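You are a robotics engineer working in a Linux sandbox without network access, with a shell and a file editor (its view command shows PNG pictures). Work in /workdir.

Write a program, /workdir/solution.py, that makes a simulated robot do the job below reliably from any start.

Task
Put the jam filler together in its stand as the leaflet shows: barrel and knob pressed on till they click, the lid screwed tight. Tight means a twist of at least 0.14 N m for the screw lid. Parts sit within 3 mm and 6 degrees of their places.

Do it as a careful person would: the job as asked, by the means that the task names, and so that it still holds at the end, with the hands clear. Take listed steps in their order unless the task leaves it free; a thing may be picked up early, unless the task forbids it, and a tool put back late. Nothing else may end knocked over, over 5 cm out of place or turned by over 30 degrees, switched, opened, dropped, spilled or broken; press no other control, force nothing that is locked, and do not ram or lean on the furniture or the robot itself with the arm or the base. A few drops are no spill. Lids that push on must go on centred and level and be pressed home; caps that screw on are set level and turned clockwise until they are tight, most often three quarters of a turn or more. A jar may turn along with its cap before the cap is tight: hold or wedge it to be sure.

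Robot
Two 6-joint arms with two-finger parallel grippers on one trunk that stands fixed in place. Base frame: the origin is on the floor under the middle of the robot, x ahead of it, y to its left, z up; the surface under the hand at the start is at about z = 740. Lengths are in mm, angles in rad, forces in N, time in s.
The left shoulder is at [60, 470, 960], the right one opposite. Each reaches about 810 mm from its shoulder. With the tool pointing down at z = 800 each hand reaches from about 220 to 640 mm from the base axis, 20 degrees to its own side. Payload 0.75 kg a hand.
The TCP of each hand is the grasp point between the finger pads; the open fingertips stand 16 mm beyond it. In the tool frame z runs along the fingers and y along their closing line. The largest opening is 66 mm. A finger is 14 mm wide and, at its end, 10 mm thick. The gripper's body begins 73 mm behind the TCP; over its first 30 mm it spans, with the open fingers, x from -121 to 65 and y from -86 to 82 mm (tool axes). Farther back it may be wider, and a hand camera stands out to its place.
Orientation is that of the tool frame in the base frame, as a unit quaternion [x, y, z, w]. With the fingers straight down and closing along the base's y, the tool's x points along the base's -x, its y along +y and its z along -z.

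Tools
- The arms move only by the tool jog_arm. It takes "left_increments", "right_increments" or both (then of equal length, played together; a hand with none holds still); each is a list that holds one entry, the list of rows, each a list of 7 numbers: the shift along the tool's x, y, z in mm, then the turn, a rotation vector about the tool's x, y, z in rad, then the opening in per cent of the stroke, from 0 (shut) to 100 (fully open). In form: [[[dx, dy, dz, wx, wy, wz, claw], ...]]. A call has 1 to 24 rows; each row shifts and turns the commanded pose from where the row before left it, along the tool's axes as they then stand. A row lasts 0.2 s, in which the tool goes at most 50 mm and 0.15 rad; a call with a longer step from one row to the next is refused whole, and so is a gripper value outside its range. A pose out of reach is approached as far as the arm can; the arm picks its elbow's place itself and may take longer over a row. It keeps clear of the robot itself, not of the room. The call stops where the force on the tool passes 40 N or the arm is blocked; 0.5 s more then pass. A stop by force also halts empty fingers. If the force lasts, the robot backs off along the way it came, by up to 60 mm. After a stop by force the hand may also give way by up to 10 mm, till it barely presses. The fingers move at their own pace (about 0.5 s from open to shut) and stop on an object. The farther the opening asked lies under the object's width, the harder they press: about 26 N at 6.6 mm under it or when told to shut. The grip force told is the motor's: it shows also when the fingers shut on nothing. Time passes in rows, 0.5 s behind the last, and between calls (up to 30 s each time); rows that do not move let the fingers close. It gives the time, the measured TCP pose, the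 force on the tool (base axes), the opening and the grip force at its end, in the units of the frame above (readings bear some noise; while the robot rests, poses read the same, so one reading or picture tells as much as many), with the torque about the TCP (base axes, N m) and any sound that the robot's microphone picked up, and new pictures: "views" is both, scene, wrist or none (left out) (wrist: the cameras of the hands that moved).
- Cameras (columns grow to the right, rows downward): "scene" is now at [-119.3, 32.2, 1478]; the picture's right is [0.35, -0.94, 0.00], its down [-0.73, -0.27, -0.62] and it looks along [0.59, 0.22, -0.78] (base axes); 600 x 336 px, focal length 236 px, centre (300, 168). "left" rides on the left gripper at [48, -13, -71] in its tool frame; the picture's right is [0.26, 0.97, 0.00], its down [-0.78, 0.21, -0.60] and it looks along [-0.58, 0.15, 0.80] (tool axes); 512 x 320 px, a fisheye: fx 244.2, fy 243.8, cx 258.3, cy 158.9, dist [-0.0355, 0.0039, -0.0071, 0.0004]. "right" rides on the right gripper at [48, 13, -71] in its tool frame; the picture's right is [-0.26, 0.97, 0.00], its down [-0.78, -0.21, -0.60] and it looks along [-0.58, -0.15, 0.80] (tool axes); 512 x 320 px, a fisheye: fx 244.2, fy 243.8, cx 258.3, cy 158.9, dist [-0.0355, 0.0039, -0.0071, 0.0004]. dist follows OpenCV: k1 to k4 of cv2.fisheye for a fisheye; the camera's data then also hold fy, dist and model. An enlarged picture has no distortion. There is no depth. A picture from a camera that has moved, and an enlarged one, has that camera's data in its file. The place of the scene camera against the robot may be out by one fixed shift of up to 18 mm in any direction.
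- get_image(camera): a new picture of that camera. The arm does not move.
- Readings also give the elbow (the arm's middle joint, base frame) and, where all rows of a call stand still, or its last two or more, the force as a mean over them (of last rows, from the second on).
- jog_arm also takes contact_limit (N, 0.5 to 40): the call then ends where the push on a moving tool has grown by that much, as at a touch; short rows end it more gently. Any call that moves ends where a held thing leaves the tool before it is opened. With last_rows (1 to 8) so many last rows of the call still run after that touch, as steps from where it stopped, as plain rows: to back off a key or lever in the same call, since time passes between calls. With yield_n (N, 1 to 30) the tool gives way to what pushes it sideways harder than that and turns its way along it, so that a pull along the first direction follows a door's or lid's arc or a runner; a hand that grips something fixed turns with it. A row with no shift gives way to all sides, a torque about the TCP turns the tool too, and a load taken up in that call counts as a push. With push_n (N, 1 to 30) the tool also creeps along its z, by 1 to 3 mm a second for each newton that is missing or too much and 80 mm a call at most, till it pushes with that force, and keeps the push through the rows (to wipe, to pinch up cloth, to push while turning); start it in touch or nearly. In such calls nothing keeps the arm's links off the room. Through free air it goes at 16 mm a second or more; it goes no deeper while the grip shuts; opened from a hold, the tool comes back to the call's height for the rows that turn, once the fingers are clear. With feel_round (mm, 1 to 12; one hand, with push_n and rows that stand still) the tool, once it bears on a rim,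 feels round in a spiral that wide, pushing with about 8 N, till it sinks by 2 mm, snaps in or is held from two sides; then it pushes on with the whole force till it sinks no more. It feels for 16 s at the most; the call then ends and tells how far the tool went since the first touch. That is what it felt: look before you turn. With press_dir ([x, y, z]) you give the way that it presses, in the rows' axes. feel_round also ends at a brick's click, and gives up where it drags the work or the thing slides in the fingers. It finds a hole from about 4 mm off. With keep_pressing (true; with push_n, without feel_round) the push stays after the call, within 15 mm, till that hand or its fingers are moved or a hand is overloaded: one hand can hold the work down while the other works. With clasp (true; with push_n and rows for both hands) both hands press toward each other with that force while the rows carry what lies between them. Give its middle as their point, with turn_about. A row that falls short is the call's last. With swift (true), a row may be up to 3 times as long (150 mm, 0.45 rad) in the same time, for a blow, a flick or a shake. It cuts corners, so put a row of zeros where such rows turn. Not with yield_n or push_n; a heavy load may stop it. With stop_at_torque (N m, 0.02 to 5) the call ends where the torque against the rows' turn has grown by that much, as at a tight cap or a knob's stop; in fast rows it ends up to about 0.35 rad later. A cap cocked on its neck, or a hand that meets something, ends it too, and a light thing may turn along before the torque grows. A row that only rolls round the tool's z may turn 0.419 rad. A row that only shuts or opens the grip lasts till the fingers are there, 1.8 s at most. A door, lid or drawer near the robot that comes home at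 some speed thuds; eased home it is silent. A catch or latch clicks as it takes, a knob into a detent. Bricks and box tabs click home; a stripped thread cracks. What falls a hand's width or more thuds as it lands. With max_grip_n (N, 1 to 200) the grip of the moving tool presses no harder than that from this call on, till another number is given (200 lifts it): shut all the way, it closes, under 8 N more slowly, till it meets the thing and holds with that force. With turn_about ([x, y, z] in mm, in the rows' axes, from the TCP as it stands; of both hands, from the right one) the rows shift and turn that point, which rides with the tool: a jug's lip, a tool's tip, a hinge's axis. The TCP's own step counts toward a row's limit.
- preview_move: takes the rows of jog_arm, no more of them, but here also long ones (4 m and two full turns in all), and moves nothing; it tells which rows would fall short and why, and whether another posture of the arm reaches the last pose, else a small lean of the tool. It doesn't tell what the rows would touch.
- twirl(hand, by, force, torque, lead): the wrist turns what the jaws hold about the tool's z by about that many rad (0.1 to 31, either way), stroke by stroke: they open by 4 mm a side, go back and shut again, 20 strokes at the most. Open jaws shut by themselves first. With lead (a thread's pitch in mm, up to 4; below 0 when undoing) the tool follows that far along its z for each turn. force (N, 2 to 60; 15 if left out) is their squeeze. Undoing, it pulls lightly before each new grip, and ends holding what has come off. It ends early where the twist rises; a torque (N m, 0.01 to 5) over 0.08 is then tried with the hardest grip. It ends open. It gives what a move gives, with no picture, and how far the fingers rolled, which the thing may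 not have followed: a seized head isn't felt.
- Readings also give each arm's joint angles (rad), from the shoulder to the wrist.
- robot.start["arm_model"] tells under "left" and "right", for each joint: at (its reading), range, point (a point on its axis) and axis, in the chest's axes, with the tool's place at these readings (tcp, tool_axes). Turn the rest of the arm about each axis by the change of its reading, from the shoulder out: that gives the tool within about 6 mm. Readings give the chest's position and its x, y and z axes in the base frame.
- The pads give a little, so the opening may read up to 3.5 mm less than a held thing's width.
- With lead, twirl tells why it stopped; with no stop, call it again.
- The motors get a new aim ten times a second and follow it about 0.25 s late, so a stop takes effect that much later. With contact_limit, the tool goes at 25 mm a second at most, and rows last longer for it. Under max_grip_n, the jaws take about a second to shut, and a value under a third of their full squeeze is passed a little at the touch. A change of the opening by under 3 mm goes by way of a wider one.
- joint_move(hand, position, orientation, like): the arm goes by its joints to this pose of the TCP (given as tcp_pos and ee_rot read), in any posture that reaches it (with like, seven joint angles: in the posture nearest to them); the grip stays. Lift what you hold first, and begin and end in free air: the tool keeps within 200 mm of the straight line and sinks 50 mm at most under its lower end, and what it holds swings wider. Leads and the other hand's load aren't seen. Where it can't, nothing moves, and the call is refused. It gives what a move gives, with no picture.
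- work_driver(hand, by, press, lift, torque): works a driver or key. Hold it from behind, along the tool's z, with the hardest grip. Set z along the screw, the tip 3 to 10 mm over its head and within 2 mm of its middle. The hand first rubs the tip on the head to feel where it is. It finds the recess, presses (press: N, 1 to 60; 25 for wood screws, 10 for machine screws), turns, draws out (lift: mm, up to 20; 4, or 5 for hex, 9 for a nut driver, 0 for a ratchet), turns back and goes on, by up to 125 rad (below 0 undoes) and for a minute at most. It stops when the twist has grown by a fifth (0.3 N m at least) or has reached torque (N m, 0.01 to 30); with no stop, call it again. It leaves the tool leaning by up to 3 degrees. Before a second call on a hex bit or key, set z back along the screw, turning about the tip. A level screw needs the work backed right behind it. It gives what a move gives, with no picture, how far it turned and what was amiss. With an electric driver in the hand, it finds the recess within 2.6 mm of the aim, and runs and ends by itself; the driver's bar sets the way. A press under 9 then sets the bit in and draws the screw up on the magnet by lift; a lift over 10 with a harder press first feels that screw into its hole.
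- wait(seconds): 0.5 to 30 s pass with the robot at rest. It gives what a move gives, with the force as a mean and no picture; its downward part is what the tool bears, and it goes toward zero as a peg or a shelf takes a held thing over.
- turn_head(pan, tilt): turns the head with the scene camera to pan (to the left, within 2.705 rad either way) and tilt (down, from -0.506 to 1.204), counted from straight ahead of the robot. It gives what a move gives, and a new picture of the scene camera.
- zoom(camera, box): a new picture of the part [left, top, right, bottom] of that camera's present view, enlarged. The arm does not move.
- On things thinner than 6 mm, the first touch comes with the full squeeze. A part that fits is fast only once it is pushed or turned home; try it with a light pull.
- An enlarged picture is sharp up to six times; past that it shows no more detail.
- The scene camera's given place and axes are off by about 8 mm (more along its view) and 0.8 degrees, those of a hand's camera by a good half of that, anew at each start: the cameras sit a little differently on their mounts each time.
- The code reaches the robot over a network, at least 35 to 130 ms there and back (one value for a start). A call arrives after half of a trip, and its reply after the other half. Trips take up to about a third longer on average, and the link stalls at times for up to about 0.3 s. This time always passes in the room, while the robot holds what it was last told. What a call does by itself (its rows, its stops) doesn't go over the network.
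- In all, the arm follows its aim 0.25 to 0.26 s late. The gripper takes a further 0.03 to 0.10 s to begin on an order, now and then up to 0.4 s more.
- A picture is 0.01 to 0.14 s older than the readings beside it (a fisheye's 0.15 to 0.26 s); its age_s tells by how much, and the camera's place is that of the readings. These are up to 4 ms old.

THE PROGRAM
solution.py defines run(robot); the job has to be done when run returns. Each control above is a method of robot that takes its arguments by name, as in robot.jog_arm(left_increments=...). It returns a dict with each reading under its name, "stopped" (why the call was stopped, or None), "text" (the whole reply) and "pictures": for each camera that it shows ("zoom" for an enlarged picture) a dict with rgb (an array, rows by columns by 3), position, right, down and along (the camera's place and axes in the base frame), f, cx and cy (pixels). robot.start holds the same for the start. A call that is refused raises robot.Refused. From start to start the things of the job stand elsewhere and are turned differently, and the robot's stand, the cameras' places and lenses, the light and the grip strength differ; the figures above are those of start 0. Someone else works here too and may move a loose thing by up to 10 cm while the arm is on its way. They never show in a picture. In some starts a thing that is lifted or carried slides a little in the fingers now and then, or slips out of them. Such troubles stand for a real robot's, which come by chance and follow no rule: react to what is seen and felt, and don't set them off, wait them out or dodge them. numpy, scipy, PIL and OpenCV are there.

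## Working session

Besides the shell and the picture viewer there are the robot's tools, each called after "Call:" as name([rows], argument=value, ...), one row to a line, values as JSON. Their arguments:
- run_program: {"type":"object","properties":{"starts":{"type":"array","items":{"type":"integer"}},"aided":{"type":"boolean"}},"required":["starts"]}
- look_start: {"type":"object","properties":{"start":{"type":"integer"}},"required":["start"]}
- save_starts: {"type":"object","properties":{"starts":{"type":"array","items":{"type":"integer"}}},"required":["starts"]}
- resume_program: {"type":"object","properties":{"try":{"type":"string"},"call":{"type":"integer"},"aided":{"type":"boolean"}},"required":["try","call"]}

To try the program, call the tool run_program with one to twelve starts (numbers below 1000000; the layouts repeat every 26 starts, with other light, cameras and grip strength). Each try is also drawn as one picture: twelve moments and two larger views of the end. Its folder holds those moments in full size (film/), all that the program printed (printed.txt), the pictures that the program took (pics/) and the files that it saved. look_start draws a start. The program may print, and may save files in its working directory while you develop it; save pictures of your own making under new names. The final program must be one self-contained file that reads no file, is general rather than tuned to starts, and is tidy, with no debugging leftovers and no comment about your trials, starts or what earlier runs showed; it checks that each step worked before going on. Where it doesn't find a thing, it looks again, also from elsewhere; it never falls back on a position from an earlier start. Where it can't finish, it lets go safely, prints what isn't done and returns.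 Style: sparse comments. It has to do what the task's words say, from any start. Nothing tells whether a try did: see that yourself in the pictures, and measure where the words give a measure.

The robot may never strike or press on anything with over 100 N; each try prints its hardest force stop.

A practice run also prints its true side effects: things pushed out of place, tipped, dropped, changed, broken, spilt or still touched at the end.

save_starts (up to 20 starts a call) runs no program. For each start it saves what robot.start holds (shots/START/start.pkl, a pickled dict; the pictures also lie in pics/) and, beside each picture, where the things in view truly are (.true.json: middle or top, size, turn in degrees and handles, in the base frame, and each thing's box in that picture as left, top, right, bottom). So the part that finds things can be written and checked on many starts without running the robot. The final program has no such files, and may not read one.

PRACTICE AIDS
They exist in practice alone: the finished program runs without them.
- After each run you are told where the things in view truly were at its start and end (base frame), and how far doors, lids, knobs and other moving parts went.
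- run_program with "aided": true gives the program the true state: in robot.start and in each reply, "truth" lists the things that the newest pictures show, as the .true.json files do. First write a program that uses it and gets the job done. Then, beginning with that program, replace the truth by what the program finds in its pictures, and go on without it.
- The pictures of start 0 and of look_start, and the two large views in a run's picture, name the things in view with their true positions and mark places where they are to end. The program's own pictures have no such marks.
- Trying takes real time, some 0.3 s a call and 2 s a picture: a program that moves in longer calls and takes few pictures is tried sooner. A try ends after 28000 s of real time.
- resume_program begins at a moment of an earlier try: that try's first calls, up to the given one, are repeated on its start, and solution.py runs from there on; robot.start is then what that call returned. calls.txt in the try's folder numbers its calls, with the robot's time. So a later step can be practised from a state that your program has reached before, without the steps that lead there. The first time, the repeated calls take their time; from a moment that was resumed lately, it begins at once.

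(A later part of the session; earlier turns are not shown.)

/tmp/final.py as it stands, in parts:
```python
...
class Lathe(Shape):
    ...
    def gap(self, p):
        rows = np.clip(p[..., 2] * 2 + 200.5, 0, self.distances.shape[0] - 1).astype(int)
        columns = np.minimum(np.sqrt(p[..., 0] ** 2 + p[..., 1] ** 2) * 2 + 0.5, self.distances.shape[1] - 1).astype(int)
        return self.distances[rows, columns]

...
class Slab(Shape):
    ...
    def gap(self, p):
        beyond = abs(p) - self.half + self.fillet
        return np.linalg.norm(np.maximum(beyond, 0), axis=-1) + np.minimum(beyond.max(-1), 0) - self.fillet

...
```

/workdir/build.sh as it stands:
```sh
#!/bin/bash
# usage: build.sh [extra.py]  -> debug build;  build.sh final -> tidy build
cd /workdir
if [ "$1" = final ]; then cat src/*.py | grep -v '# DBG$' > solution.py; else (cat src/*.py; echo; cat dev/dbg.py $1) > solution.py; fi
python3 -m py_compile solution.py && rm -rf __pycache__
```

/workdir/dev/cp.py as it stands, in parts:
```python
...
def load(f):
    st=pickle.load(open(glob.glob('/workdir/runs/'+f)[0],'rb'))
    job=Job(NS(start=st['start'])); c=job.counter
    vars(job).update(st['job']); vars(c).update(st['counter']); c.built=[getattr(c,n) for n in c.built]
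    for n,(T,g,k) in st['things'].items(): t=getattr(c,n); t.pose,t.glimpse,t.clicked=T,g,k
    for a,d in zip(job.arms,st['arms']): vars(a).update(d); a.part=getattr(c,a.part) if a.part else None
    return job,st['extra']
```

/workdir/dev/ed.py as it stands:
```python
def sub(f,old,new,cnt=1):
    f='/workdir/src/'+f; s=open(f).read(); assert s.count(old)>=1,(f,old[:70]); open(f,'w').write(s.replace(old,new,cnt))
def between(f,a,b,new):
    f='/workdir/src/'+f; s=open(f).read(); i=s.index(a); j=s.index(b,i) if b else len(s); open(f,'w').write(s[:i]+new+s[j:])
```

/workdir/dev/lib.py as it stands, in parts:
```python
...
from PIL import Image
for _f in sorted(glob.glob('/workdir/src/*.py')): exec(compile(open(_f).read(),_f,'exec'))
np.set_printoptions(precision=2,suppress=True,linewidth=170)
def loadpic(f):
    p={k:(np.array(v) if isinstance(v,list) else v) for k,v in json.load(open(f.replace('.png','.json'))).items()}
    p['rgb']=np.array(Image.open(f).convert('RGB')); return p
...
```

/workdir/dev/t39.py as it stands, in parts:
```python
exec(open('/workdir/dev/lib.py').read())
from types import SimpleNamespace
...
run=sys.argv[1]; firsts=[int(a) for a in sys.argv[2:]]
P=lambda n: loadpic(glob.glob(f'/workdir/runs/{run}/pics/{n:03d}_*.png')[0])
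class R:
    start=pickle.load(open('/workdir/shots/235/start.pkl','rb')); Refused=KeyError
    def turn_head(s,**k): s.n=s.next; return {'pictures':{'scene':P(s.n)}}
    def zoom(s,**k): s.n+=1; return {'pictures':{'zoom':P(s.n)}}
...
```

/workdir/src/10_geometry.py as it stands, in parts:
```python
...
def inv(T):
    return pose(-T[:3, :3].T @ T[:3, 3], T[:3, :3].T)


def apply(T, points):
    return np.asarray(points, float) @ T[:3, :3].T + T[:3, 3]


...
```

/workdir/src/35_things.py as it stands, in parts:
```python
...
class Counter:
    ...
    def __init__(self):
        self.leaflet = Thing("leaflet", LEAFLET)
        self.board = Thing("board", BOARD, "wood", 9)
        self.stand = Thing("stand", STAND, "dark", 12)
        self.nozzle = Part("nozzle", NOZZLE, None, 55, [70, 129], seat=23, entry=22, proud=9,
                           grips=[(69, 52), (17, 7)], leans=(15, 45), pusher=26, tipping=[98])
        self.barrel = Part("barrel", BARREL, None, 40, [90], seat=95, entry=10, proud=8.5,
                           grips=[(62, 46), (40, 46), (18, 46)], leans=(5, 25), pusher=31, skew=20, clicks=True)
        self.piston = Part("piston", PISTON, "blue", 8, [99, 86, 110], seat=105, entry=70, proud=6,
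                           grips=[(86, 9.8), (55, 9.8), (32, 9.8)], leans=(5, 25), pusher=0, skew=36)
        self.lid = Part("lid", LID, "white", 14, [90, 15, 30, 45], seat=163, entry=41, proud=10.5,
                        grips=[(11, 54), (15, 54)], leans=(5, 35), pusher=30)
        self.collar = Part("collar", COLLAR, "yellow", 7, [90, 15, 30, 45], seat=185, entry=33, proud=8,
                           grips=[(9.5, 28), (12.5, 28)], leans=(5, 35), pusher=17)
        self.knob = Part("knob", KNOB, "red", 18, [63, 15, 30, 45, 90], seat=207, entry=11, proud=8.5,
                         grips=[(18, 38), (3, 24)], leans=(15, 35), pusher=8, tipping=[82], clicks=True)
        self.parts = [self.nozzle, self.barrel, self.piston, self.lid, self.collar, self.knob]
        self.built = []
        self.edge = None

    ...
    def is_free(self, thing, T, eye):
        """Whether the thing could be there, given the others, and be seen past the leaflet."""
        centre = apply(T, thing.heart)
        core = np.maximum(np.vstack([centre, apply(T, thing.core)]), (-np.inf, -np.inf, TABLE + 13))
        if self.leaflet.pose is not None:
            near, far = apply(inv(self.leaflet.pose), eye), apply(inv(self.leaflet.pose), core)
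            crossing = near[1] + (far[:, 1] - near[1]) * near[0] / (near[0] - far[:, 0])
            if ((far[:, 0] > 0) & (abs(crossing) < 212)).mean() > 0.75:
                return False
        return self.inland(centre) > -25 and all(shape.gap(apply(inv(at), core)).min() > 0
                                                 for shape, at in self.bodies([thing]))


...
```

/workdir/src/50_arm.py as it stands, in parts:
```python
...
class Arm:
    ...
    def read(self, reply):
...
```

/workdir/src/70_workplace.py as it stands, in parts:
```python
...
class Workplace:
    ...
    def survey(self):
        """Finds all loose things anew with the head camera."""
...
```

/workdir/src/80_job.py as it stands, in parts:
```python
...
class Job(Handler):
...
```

View /tmp/a.png

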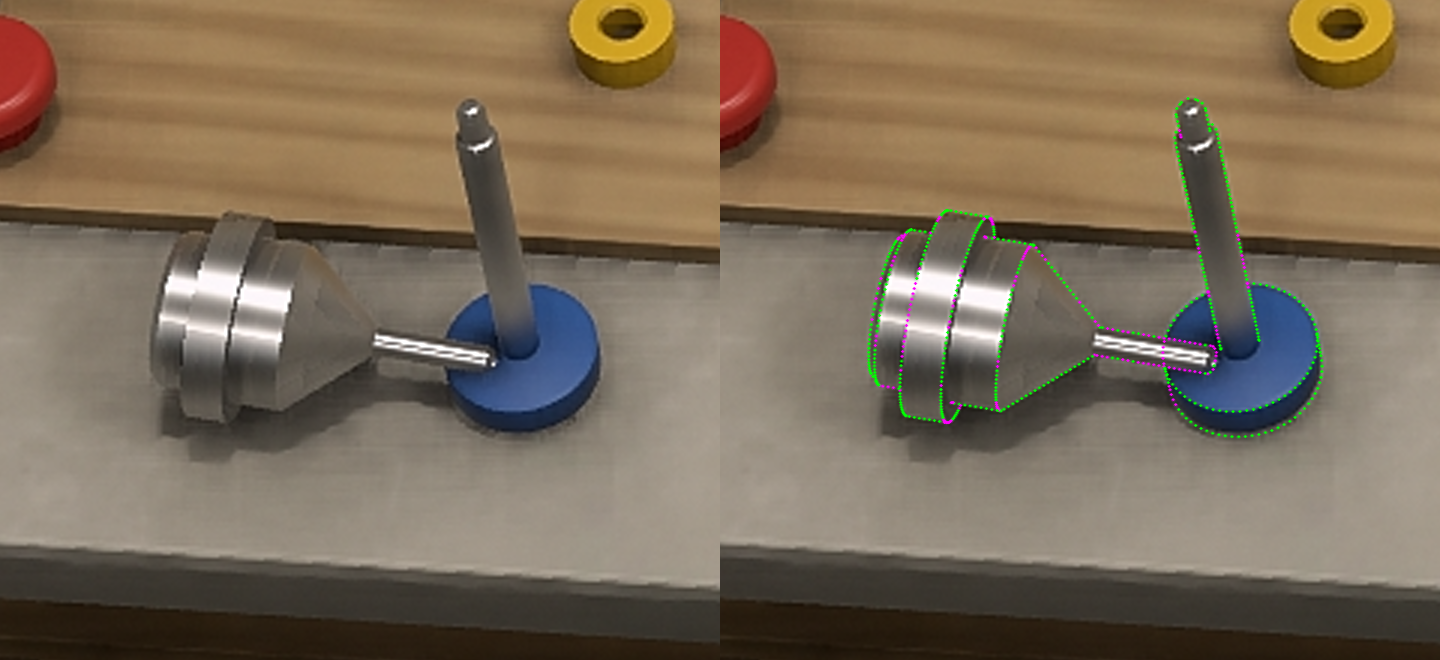

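```bash
cd /workdir && cp -r src bak/src_053 && grep -n "\.tilts\|\.core" src/*.py && python3 - <<'EOF'
import sys; sys.path.insert(0,'dev')
from ed import *
sub('35_things.py','''all(shape.gap(apply(inv(at), core)).min() > 0
''','''all((shape.gap(apply(inv(at), core)) > 0).mean() > 0.75
''')
sub('35_things.py','NOZZLE, None, 55, [70, 129]','NOZZLE, None, 55, [70, 129, 84]')
EOF
cat > dev/t41.py <<'EOF'
import sys,os
src=open('/workdir/dev/lib.py').read().replace('/workdir/src/',sys.argv[1]); exec(src)
def log(*a,**k): pass
def shot(*a,**k): pass
for run in sys.argv[2:]:
    P=lambda n: loadpic(glob.glob(f'/workdir/runs/{run}/pics/{n:03d}_*.png')[0])
    class R:
        start=pickle.load(open('/workdir/shots/235/start.pkl','rb')); Refused=KeyError
        def turn_head(s,**k): s.n=s.next; return {'pictures':{'scene':P(s.n)}}
        def zoom(s,**k): s.n+=1; return {'pictures':{'zoom':P(s.n)}}
    r=R(); job=Job(r); job.park=lambda a:None; c=job.counter; job.in_work=c.nozzle
    ns=sorted(int(os.path.basename(f).split('_')[0]) for f in glob.glob(f'/workdir/runs/{run}/pics/*_scene.png'))[1:]
    lines=open(f'/workdir/runs/{run}/printed.txt').read().split('\n')
    ns=ns[:1+min(2,sum('again for the nozzle' in l for l in lines))]
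    for n in ns:
        r.next=n; t=time.time(); job.survey()
        print(run,n,' | '.join('-' if p.pose is None else ' '.join(f'{x:.0f}' for x in [*apply(p.pose,p.shape.centre),np.degrees(p.tilt)]) for p in c.parts),f'{time.time()-t:.0f}s',flush=True)
EOF
R=$(cd runs; ls -d 054_start251 053* 054* | awk '!s[$0]++' | tr '\n' ' ')
(OMP_NUM_THREADS=1 python3 dev/t41.py /workdir/src/ $R > /tmp/new.txt 2>&1 &) ; (OMP_NUM_THREADS=1 python3 dev/t41.py /workdir/bak/src_053/ $R > /tmp/old.txt 2>&1 &); sleep 570; wc -l /tmp/new.txt /tmp/old.txt
```

```text
src/35_things.py:14:        self.core = self.heart[None]
src/35_things.py:32:        self.lying, self.tilts, self.tipping = deg(tilts[0]), deg(tilts), deg(tipping)
src/35_things.py:36:        self.core = np.c_[self.rims[::5, :2] / 2, self.rims[::5, 2].clip(5, shape.height - 5)]
src/35_things.py:42:        yield leaning(self.tilts, count) + [rot(X * np.pi)]
src/35_things.py:186:        core = np.maximum(np.vstack([centre, apply(T, thing.core)]), (-np.inf, -np.inf, TABLE + 13))
  12 /tmp/new.txt
  12 /tmp/old.txt
  24 total
```

```bash
sleep 420; wc -l /tmp/new.txt /tmp/old.txt; diff <(sed 's/ [0-9]*s$//' /tmp/old.txt) <(sed 's/ [0-9]*s$//' /tmp/new.txt); awk '{print $1,$2,$NF}' /tmp/new.txt | tr '\n' ';'
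```

```text
  20 /tmp/new.txt
  21 /tmp/old.txt
  41 total
20,21c20
< 054_start251 73 - | 630 263 781 1 | 358 181 797 1 | 506 343 761 1 | 458 170 755 1 | 426 335 761 0
< 054_start251 161 - | 630 263 781 1 | 358 181 797 1 | 506 343 761 1 | 458 170 755 1 | 426 335 761 0
---
> 054_start251 73 353 228 762 80 | 630 263 781 1 | 358 181 797 1 | 506 343 761 1 | 458 170 755 1 | 426 335 761 0
053_start236 3 27s;053_start237 3 20s;053_start240 3 20s;053_start241 3 36s;053_start241 81 49s;053_start242 3 26s;053_start243 3 27s;053_start243 91 37s;053_start243 149 113s;053_start244 3 24s;053_start245 3 30s;053_start246 3 60s;053_start246 124 140s;053_start246 158 116s;053_start247 3 23s;053_start248 3 26s;053_start249 3 26s;054_start250 3 24s;054_start251 3 25s;054_start251 73 102s;
```

```bash
cd /workdir; for i in $(seq 56); do pgrep -f t41.py >/dev/null || break; sleep 10; done; wc -l /tmp/new.txt /tmp/old.txt; diff <(sed 's/ [0-9]*s$//' /tmp/old.txt) <(sed 's/ [0-9]*s$//' /tmp/new.txt); pkill -f t41.py; ./build.sh final && python3 dev/lint.py solution.py | grep -v shadows; diff solution.py bak/solution_053.py; awk '{ if (length>m) m=length } END {print m}' solution.py
```

```text
  33 /tmp/new.txt
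  33 /tmp/old.txt
  66 total
20,21c20,21
< 054_start251 73 - | 630 263 781 1 | 358 181 797 1 | 506 343 761 1 | 458 170 755 1 | 426 335 761 0
< 054_start251 161 - | 630 263 781 1 | 358 181 797 1 | 506 343 761 1 | 458 170 755 1 | 426 335 761 0
---
> 054_start251 73 353 228 762 80 | 630 263 781 1 | 358 181 797 1 | 506 343 761 1 | 458 170 755 1 | 426 335 761 0
> 054_start251 161 354 228 762 80 | 630 263 781 1 | 358 181 797 1 | 506 343 761 1 | 458 170 755 1 | 426 335 761 0
attrs never read set()
620c620
<         self.nozzle = Part("nozzle", NOZZLE, None, 55, [70, 129, 84], seat=23, entry=22, proud=9,
---
>         self.nozzle = Part("nozzle", NOZZLE, None, 55, [70, 129], seat=23, entry=22, proud=9,
716c716
<         return self.inland(centre) > -25 and all((shape.gap(apply(inv(at), core)) > 0).mean() > 0.75
---
>         return self.inland(centre) > -25 and all(shape.gap(apply(inv(at), core)).min() > 0
126
```

Call:
run_program(starts=[261,262,263,265,268,269,272,276,277,278,281,282])

```text
start 261: the program ran to its end; ended at 690 s after 585 calls; force stops 0; side effects: none; picture: runs/055_start261/film.png
truly, at the start (base frame, mm): filler stand middle [498.0, -99.0, 782.0], turned -91.0 degrees; long nozzle middle [531.0, 422.0, 781.0], turned 64.0 degrees; piston middle [409.0, 314.0, 805.0], turned -121.0 degrees; stop collar middle [374.0, 451.0, 746.0], turned 4.0 degrees; barrel middle [418.0, 155.0, 789.0], turned 10.0 degrees; screw lid middle [309.0, 190.0, 751.0], turned 38.0 degrees; knob middle [554.0, 76.0, 751.0], turned -31.0 degrees; drying board middle [440.0, 250.0, 777.0], turned -90.0 degrees
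truly, at the end (base frame, mm): filler stand middle [498.0, -99.0, 782.0], turned -91.0 degrees; long nozzle middle [486.0, -100.0, 804.0], turned 94.0 degrees; piston middle [485.0, -100.0, 902.0], turned 141.0 degrees; stop collar middle [485.0, -99.0, 931.0], turned -63.0 degrees; barrel middle [486.0, -100.0, 875.0], turned -39.0 degrees; screw lid middle [486.0, -100.0, 914.0], turned -19.0 degrees; knob middle [485.0, -100.0, 959.0], turned -83.0 degrees
The barrel clicked home.
The lid is tight at 0.26 N m.
The knob clicked home.
The jam filler is put together.

start 262: the program ran to its end; ended at 531 s after 470 calls; force stops 0; side effects: none; picture: runs/055_start262/film.png
truly, at the start (base frame, mm): filler stand middle [344.0, 18.0, 782.0], turned -162.0 degrees; long nozzle middle [561.0, 303.0, 781.0], turned 37.0 degrees; piston middle [317.0, 232.0, 796.0], turned -161.0 degrees; stop collar middle [556.0, -51.0, 746.0], turned -162.0 degrees; barrel middle [558.0, 28.0, 780.0], turned 56.0 degrees; screw lid middle [306.0, 156.0, 751.0], turned -63.0 degrees; knob middle [526.0, 195.0, 760.0], turned 173.0 degrees; drying board middle [440.0, 250.0, 777.0], turned -90.0 degrees; filler leaflet middle [722.0, 106.0, 873.0], turned -91.0 degrees
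truly, at the end (base frame, mm): filler stand middle [344.0, 18.0, 782.0], turned -162.0 degrees; long nozzle middle [339.0, 30.0, 804.0], turned -22.0 degrees; piston middle [338.0, 30.0, 902.0], turned 147.0 degrees; stop collar middle [338.0, 30.0, 931.0], turned -119.0 degrees; barrel middle [339.0, 30.0, 875.0], turned 56.0 degrees; screw lid middle [339.0, 30.0, 914.0], turned -20.0 degrees; knob middle [338.0, 30.0, 959.0], turned 126.0 degrees
The barrel clicked home.
The lid is tight at 0.26 N m.
Looking again for the collar, as the collar is not where it was.
The knob clicked home.
The jam filler is put together.

start 263: the program ran to its end; ended at 2188 s after 438 calls; force stops 0; side effects: fill nozzle on the floor; picture: runs/055_start263/film.png
truly, at the start (base frame, mm): filler stand middle [369.0, -191.0, 782.0], turned 169.0 degrees; long nozzle middle [314.0, 339.0, 781.0], turned 113.0 degrees; piston middle [395.0, 273.0, 805.0], turned 102.0 degrees; stop collar middle [453.0, 434.0, 754.0], turned -29.0 degrees; barrel middle [505.0, 20.0, 780.0], turned 25.0 degrees; screw lid middle [350.0, 118.0, 751.0], turned -93.0 degrees; knob middle [520.0, 108.0, 751.0], turned -161.0 degrees; drying board middle [440.0, 300.0, 777.0], turned -90.0 degrees
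truly, at the end (base frame, mm): filler stand middle [369.0, -191.0, 782.0], turned 169.0 degrees; long nozzle middle [134.0, -149.0, 63.0], turned 110.0 degrees; piston middle [395.0, 273.0, 805.0], turned 102.0 degrees; stop collar middle [453.0, 434.0, 754.0], turned -29.0 degrees; barrel middle [505.0, 20.0, 780.0], turned 25.0 degrees; screw lid middle [350.0, 118.0, 751.0], turned -93.0 degrees; knob middle [520.0, 108.0, 751.0], turned -161.0 degrees; drying board middle [440.0, 300.0, 777.0], turned -90.0 degrees
Looking again for the nozzle, as the nozzle is not properly between the fingers.
Looking again for the nozzle, as the nozzle is not where it was.
Looking again for the nozzle, as the nozzle is not to be seen.
Looking again for the nozzle, as the nozzle is not where it was.
Looking again for the nozzle, as the nozzle is not where it was.
Looking again for the nozzle, as the nozzle is not where it was.
Looking again for the nozzle, as the nozzle is not where it was.
Stopped, as the nozzle is not to be seen. Not fitted: nozzle, barrel, piston, lid, collar, knob.

start 265: the program ran to its end; ended at 675 s after 569 calls; force stops 0; side effects: none; picture: runs/055_start265/film.png
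truly, at the start (base frame, mm): filler stand middle [522.0, -221.0, 782.0], turned -113.0 degrees; long nozzle middle [496.0, 152.0, 790.0], turned 34.0 degrees; piston middle [593.0, 177.0, 796.0], turned 144.0 degrees; stop collar middle [538.0, 2.0, 746.0], turned -146.0 degrees; barrel middle [436.0, 385.0, 780.0], turned -16.0 degrees; screw lid middle [312.0, 216.0, 751.0], turned 32.0 degrees; knob middle [375.0, 129.0, 760.0], turned 140.0 degrees; drying board middle [440.0, 200.0, 777.0], turned -90.0 degrees
truly, at the end (base frame, mm): filler stand middle [522.0, -221.0, 782.0], turned -113.0 degrees; long nozzle middle [511.0, -217.0, 804.0], turned 103.0 degrees; piston middle [511.0, -218.0, 901.0], turned 73.0 degrees; stop collar middle [511.0, -217.0, 931.0], turned -162.0 degrees; barrel middle [511.0, -217.0, 875.0], turned -121.0 degrees; screw lid middle [511.0, -217.0, 914.0], turned -133.0 degrees; knob middle [511.0, -218.0, 959.0], turned 104.0 degrees
Looking again for the barrel, as the barrel is not where it was.
The barrel clicked home.
The lid is tight at 0.30 N m.
The knob clicked home.
The jam filler is put together.

start 268: the program ran to its end; ended at 789 s after 638 calls; force stops 0; side effects: none; picture: runs/055_start268/film.png
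truly, at the start (base frame, mm): filler stand middle [514.0, -247.0, 782.0], turned 127.0 degrees; long nozzle middle [502.0, 180.0, 790.0], turned 32.0 degrees; piston middle [610.0, 27.0, 766.0], turned -62.0 degrees; stop collar middle [339.0, 79.0, 753.0], turned -119.0 degrees; barrel middle [302.0, 210.0, 780.0], turned 16.0 degrees; screw lid middle [420.0, 322.0, 751.0], turned -24.0 degrees; knob middle [349.0, -121.0, 751.0], turned 106.0 degrees; drying board middle [440.0, 150.0, 777.0], turned -90.0 degrees
truly, at the end (base frame, mm): filler stand middle [514.0, -247.0, 782.0], turned 127.0 degrees; long nozzle middle [524.0, -240.0, 804.0], turned -159.0 degrees; piston middle [523.0, -240.0, 901.0], turned 86.0 degrees; stop collar middle [523.0, -240.0, 931.0], turned 103.0 degrees; barrel middle [524.0, -240.0, 875.0], turned -75.0 degrees; screw lid middle [524.0, -240.0, 914.0], turned -98.0 degrees; knob middle [523.0, -240.0, 959.0], turned 141.0 degrees
The barrel clicked home.
Looking again for the piston, as the right hand does not get to its place.
Looking again for the lid, as the lid is not where it was.
The lid is tight at 0.25 N m.
The knob clicked home.
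The jam filler is put together.

start 269: the program ran to its end; ended at 648 s after 536 calls; force stops 0; side effects: none; picture: runs/055_start269/film.png
truly, at the start (base frame, mm): filler stand middle [487.0, -129.0, 782.0], turned -100.0 degrees; long nozzle middle [565.0, 253.0, 781.0], turned 149.0 degrees; piston middle [583.0, 140.0, 796.0], turned -153.0 degrees; stop collar middle [408.0, 82.0, 755.0], turned 165.0 degrees; barrel middle [308.0, 235.0, 780.0], turned -115.0 degrees; screw lid middle [300.0, 122.0, 751.0], turned 78.0 degrees; knob middle [383.0, 25.0, 751.0], turned 19.0 degrees; drying board middle [440.0, 200.0, 777.0], turned -90.0 degrees
truly, at the end (base frame, mm): filler stand middle [487.0, -129.0, 782.0], turned -100.0 degrees; long nozzle middle [474.0, -128.0, 804.0], turned 97.0 degrees; piston middle [473.0, -128.0, 902.0], turned 145.0 degrees; stop collar middle [474.0, -128.0, 931.0], turned 151.0 degrees; barrel middle [474.0, -128.0, 875.0], turned -103.0 degrees; screw lid middle [474.0, -128.0, 914.0], turned -27.0 degrees; knob middle [473.0, -128.0, 959.0], turned 12.0 degrees
The barrel clicked home.
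The lid is tight at 0.27 N m.
The knob clicked home.
The jam filler is put together.

start 272: the program ran to its end; ended at 715 s after 608 calls; force stops 0; side effects: none; picture: runs/055_start272/film.png
truly, at the start (base frame, mm): filler stand middle [510.0, -247.0, 782.0], turned -15.0 degrees; long nozzle middle [513.0, 299.0, 781.0], turned -117.0 degrees; piston middle [406.0, 60.0, 805.0], turned 62.0 degrees; stop collar middle [479.0, -34.0, 746.0], turned 40.0 degrees; barrel middle [607.0, 83.0, 763.0], turned -96.0 degrees; screw lid middle [425.0, 327.0, 751.0], turned -94.0 degrees; knob middle [367.0, 209.0, 760.0], turned -16.0 degrees; drying board middle [448.0, 138.0, 777.0], turned -91.0 degrees
truly, at the end (base frame, mm): filler stand middle [510.0, -247.0, 782.0], turned -15.0 degrees; long nozzle middle [506.0, -259.0, 804.0], turned -109.0 degrees; piston middle [506.0, -260.0, 901.0], turned 2.0 degrees; stop collar middle [506.0, -259.0, 931.0], turned 10.0 degrees; barrel middle [506.0, -259.0, 875.0], turned -19.0 degrees; screw lid middle [506.0, -259.0, 914.0], turned -167.0 degrees; knob middle [506.0, -260.0, 959.0], turned -25.0 degrees
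The barrel clicked home.
Looking again for the lid, as the lid is not properly between the fingers.
The lid is tight at 0.28 N m.
The knob clicked home.
The jam filler is put together.

start 276: the program ran to its end; ended at 710 s after 582 calls; force stops 0; side effects: none; picture: runs/055_start276/film.png
truly, at the start (base frame, mm): filler stand middle [513.0, -146.0, 782.0], turned 47.0 degrees; long nozzle middle [502.0, 215.0, 790.0], turned -74.0 degrees; piston middle [353.0, 273.0, 796.0], turned 29.0 degrees; stop collar middle [419.0, 87.0, 755.0], turned -22.0 degrees; barrel middle [580.0, 198.0, 789.0], turned 48.0 degrees; screw lid middle [357.0, 166.0, 751.0], turned 169.0 degrees; knob middle [527.0, 21.0, 751.0], turned -178.0 degrees; drying board middle [490.0, 200.0, 777.0], turned -90.0 degrees
truly, at the end (base frame, mm): filler stand middle [446.0, -174.0, 782.0], turned 43.0 degrees; long nozzle middle [454.0, -184.0, 804.0], turned -17.0 degrees; piston middle [454.0, -184.0, 901.0], turned -46.0 degrees; stop collar middle [454.0, -184.0, 931.0], turned -28.0 degrees; barrel middle [454.0, -184.0, 875.0], turned -19.0 degrees; screw lid middle [454.0, -184.0, 914.0], turned 58.0 degrees; knob middle [454.0, -184.0, 959.0], turned 174.0 degrees
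Looking again for the nozzle, as the stand is not where it was.
The barrel clicked home.
The lid is tight at 0.28 N m.
The knob clicked home.
The jam filler is put together.

start 277: the program ran to its end; ended at 734 s after 635 calls; force stops 0; side effects: none; picture: runs/055_start277/film.png
truly, at the start (base frame, mm): filler stand middle [490.0, -160.0, 782.0], turned 143.0 degrees; long nozzle middle [352.0, 302.0, 781.0], turned -70.0 degrees; piston middle [358.0, 167.0, 796.0], turned -178.0 degrees; stop collar middle [459.0, 155.0, 755.0], turned 39.0 degrees; barrel middle [631.0, 250.0, 780.0], turned 22.0 degrees; screw lid middle [503.0, 328.0, 760.0], turned -3.0 degrees; knob middle [423.0, 319.0, 760.0], turned 1.0 degrees; drying board middle [490.0, 200.0, 777.0], turned -90.0 degrees
truly, at the end (base frame, mm): filler stand middle [490.0, -160.0, 782.0], turned 143.0 degrees; long nozzle middle [498.0, -150.0, 804.0], turned 160.0 degrees; piston middle [497.0, -150.0, 901.0], turned 148.0 degrees; stop collar middle [497.0, -150.0, 931.0], turned -33.0 degrees; barrel middle [498.0, -150.0, 875.0], turned -38.0 degrees; screw lid middle [498.0, -150.0, 914.0], turned -39.0 degrees; knob middle [497.0, -150.0, 959.0], turned -111.0 degrees
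The barrel clicked home.
The lid is tight at 0.30 N m.
The knob clicked home.
The jam filler is put together.

start 278: the program ran to its end; ended at 727 s after 592 calls; force stops 0; side effects: none; picture: runs/055_start278/film.png
truly, at the start (base frame, mm): filler stand middle [494.0, -193.0, 782.0], turned 78.0 degrees; long nozzle middle [566.0, 238.0, 781.0], turned -62.0 degrees; piston middle [530.0, 146.0, 805.0], turned -64.0 degrees; stop collar middle [428.0, 54.0, 746.0], turned -88.0 degrees; barrel middle [369.0, 387.0, 780.0], turned -176.0 degrees; screw lid middle [615.0, 341.0, 751.0], turned -108.0 degrees; knob middle [320.0, 140.0, 755.0], turned -101.0 degrees; drying board middle [440.0, 200.0, 777.0], turned -90.0 degrees
truly, at the end (base frame, mm): filler stand middle [494.0, -193.0, 782.0], turned 78.0 degrees; long nozzle middle [506.0, -196.0, 804.0], turned -66.0 degrees; piston middle [506.0, -196.0, 901.0], turned -125.0 degrees; stop collar middle [506.0, -196.0, 931.0], turned -135.0 degrees; barrel middle [506.0, -196.0, 875.0], turned 47.0 degrees; screw lid middle [506.0, -196.0, 914.0], turned -180.0 degrees; knob middle [506.0, -196.0, 959.0], turned 38.0 degrees
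Looking again for the nozzle, as the right arm was stopped (stopped (right hand): the held thing left the tool; the commanded pose is now the measured one).
The barrel clicked home.
The lid is tight at 0.29 N m.
The knob clicked home.
The jam filler is put together.

start 281: the program ran to its end; ended at 597 s after 533 calls; force stops 0; side effects: none; picture: runs/055_start281/film.png
truly, at the start (base frame, mm): filler stand middle [508.0, -204.0, 782.0], turned 120.0 degrees; long nozzle middle [539.0, 76.0, 781.0], turned -100.0 degrees; piston middle [555.0, -51.0, 796.0], turned -15.0 degrees; stop collar middle [299.0, 113.0, 746.0], turned -44.0 degrees; barrel middle [537.0, 384.0, 780.0], turned -173.0 degrees; screw lid middle [397.0, 40.0, 760.0], turned 47.0 degrees; knob middle [601.0, 225.0, 751.0], turned -48.0 degrees; drying board middle [440.0, 150.0, 777.0], turned -90.0 degrees
truly, at the end (base frame, mm): filler stand middle [507.0, -204.0, 782.0], turned 120.0 degrees; long nozzle middle [518.0, -198.0, 804.0], turned -152.0 degrees; piston middle [518.0, -199.0, 901.0], turned -45.0 degrees; stop collar middle [518.0, -198.0, 931.0], turned -114.0 degrees; barrel middle [518.0, -198.0, 875.0], turned 135.0 degrees; screw lid middle [518.0, -198.0, 914.0], turned 5.0 degrees; knob middle [518.0, -199.0, 959.0], turned -108.0 degrees
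The barrel clicked home.
The lid is tight at 0.25 N m.
The knob clicked home.
The jam filler is put together.

start 282: the program ran to its end; ended at 814 s after 677 calls; force stops 0; side effects: none; picture: runs/055_start282/film.png
truly, at the start (base frame, mm): filler stand middle [551.0, -172.0, 782.0], turned 12.0 degrees; long nozzle middle [379.0, 118.0, 781.0], turned -55.0 degrees; piston middle [462.0, 433.0, 752.0], turned 4.0 degrees; stop collar middle [563.0, 114.0, 755.0], turned -135.0 degrees; barrel middle [629.0, 373.0, 763.0], turned 133.0 degrees; screw lid middle [352.0, 312.0, 751.0], turned -90.0 degrees; knob middle [499.0, 17.0, 751.0], turned -20.0 degrees; drying board middle [490.0, 200.0, 777.0], turned -90.0 degrees
truly, at the end (base frame, mm): filler stand middle [551.0, -172.0, 782.0], turned 12.0 degrees; long nozzle middle [554.0, -185.0, 804.0], turned -149.0 degrees; piston middle [553.0, -185.0, 902.0], turned 122.0 degrees; stop collar middle [554.0, -185.0, 931.0], turned 169.0 degrees; barrel middle [554.0, -185.0, 875.0], turned -103.0 degrees; screw lid middle [554.0, -185.0, 914.0], turned -79.0 degrees; knob middle [553.0, -185.0, 959.0], turned -33.0 degrees
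Looking again for the barrel, as the barrel is not where it was.
The barrel clicked home.
The lid is tight at 0.25 N m.
The knob clicked home.
The jam filler is put together.
```

```bash
cd /workdir; ls runs/055_start263/film; ls runs/055_start263/pics | grep -v json | head -36 | tr '\n' ' '; echo; sed -n 55,100p runs/055_start263/calls.txt | tr '\n' ';'; cmp solution.py runs/055_start263/solution.py && echo same-file
```

```text
00_0s.png
01_47s.png
02_89s.png
03_145s.png
04_291s.png
05_505s.png
06_664s.png
07_983s.png
08_1352s.png
09_1611s.png
10_1901s.png
11_2188s.png
000_left.png 000_right.png 000_scene.png 003_scene.png 004_zoom.png 005_zoom.png 006_zoom.png 007_zoom.png 008_zoom.png 009_zoom.png 014_zoom.png 017_zoom.png 023_zoom.png 027_zoom.png 034_zoom.png 038_zoom.png 045_zoom.png 049_zoom.png 055_zoom.png 058_zoom.png 066_zoom.png 069_zoom.png 074_zoom.png 079_zoom.png 095_scene.png 096_zoom.png 097_zoom.png 098_zoom.png 099_zoom.png 100_zoom.png 101_zoom.png 106_zoom.png 113_scene.png 114_zoom.png 115_zoom.png 116_zoom.png 
55 79.2 s wait;56 79.2 s zoom;57 80.4 s jog_arm;58 81.5 s wait;59 81.5 s zoom;60 88.5 s jog_arm;61 89.7 s joint_move;62 90.8 s wait;63 90.9 s zoom;64 93.3 s jog_arm;65 94.1 s jog_arm;66 95.1 s wait;67 95.2 s zoom;68 96.8 s jog_arm;69 98.2 s jog_arm;70 99.2 s jog_arm;71 101.0 s joint_move;72 102.7 s joint_move;73 104.4 s joint_move;74 105.4 s joint_move;75 106.9 s wait;76 108.5 s wait;77 109.5 s jog_arm;78 110.5 s joint_move;79 112.9 s joint_move;80 114.0 s turn_head;81 114.1 s zoom;82 114.2 s zoom;83 114.2 s zoom;84 114.3 s zoom;85 114.4 s zoom;86 114.4 s zoom;87 145.4 s jog_arm;88 147.7 s joint_move;89 148.7 s wait;90 148.8 s zoom;91 154.5 s wait;92 156.0 s wait;93 157.3 s jog_arm;94 158.3 s joint_move;95 160.4 s joint_move;96 161.4 s turn_head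;97 161.5 s zoom;98 161.6 s zoom;99 161.6 s zoom;100 161.7 s zoom;same-file
```

View /workdir/runs/055_start263/film.png

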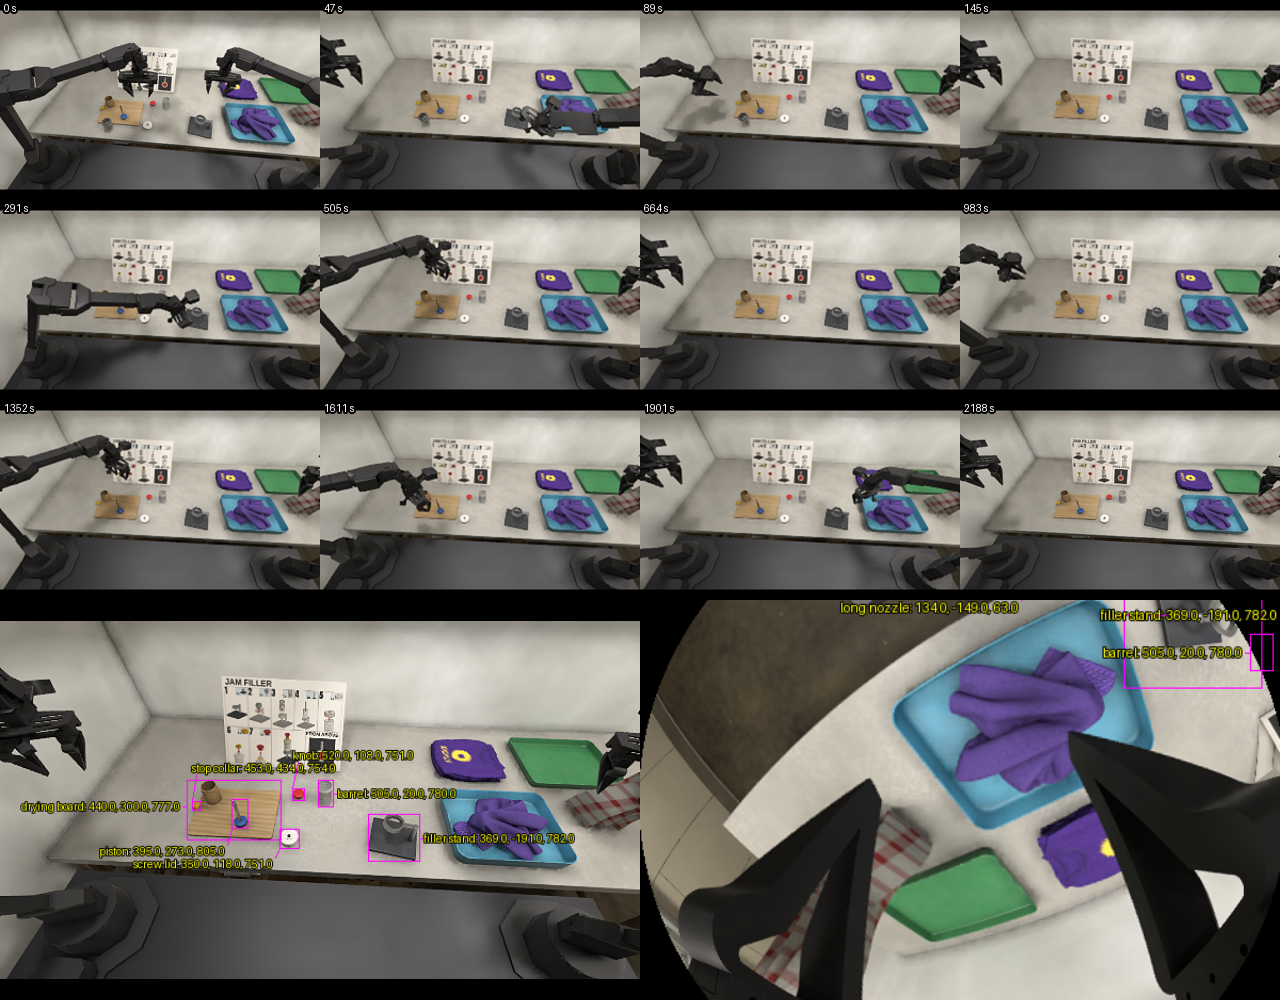

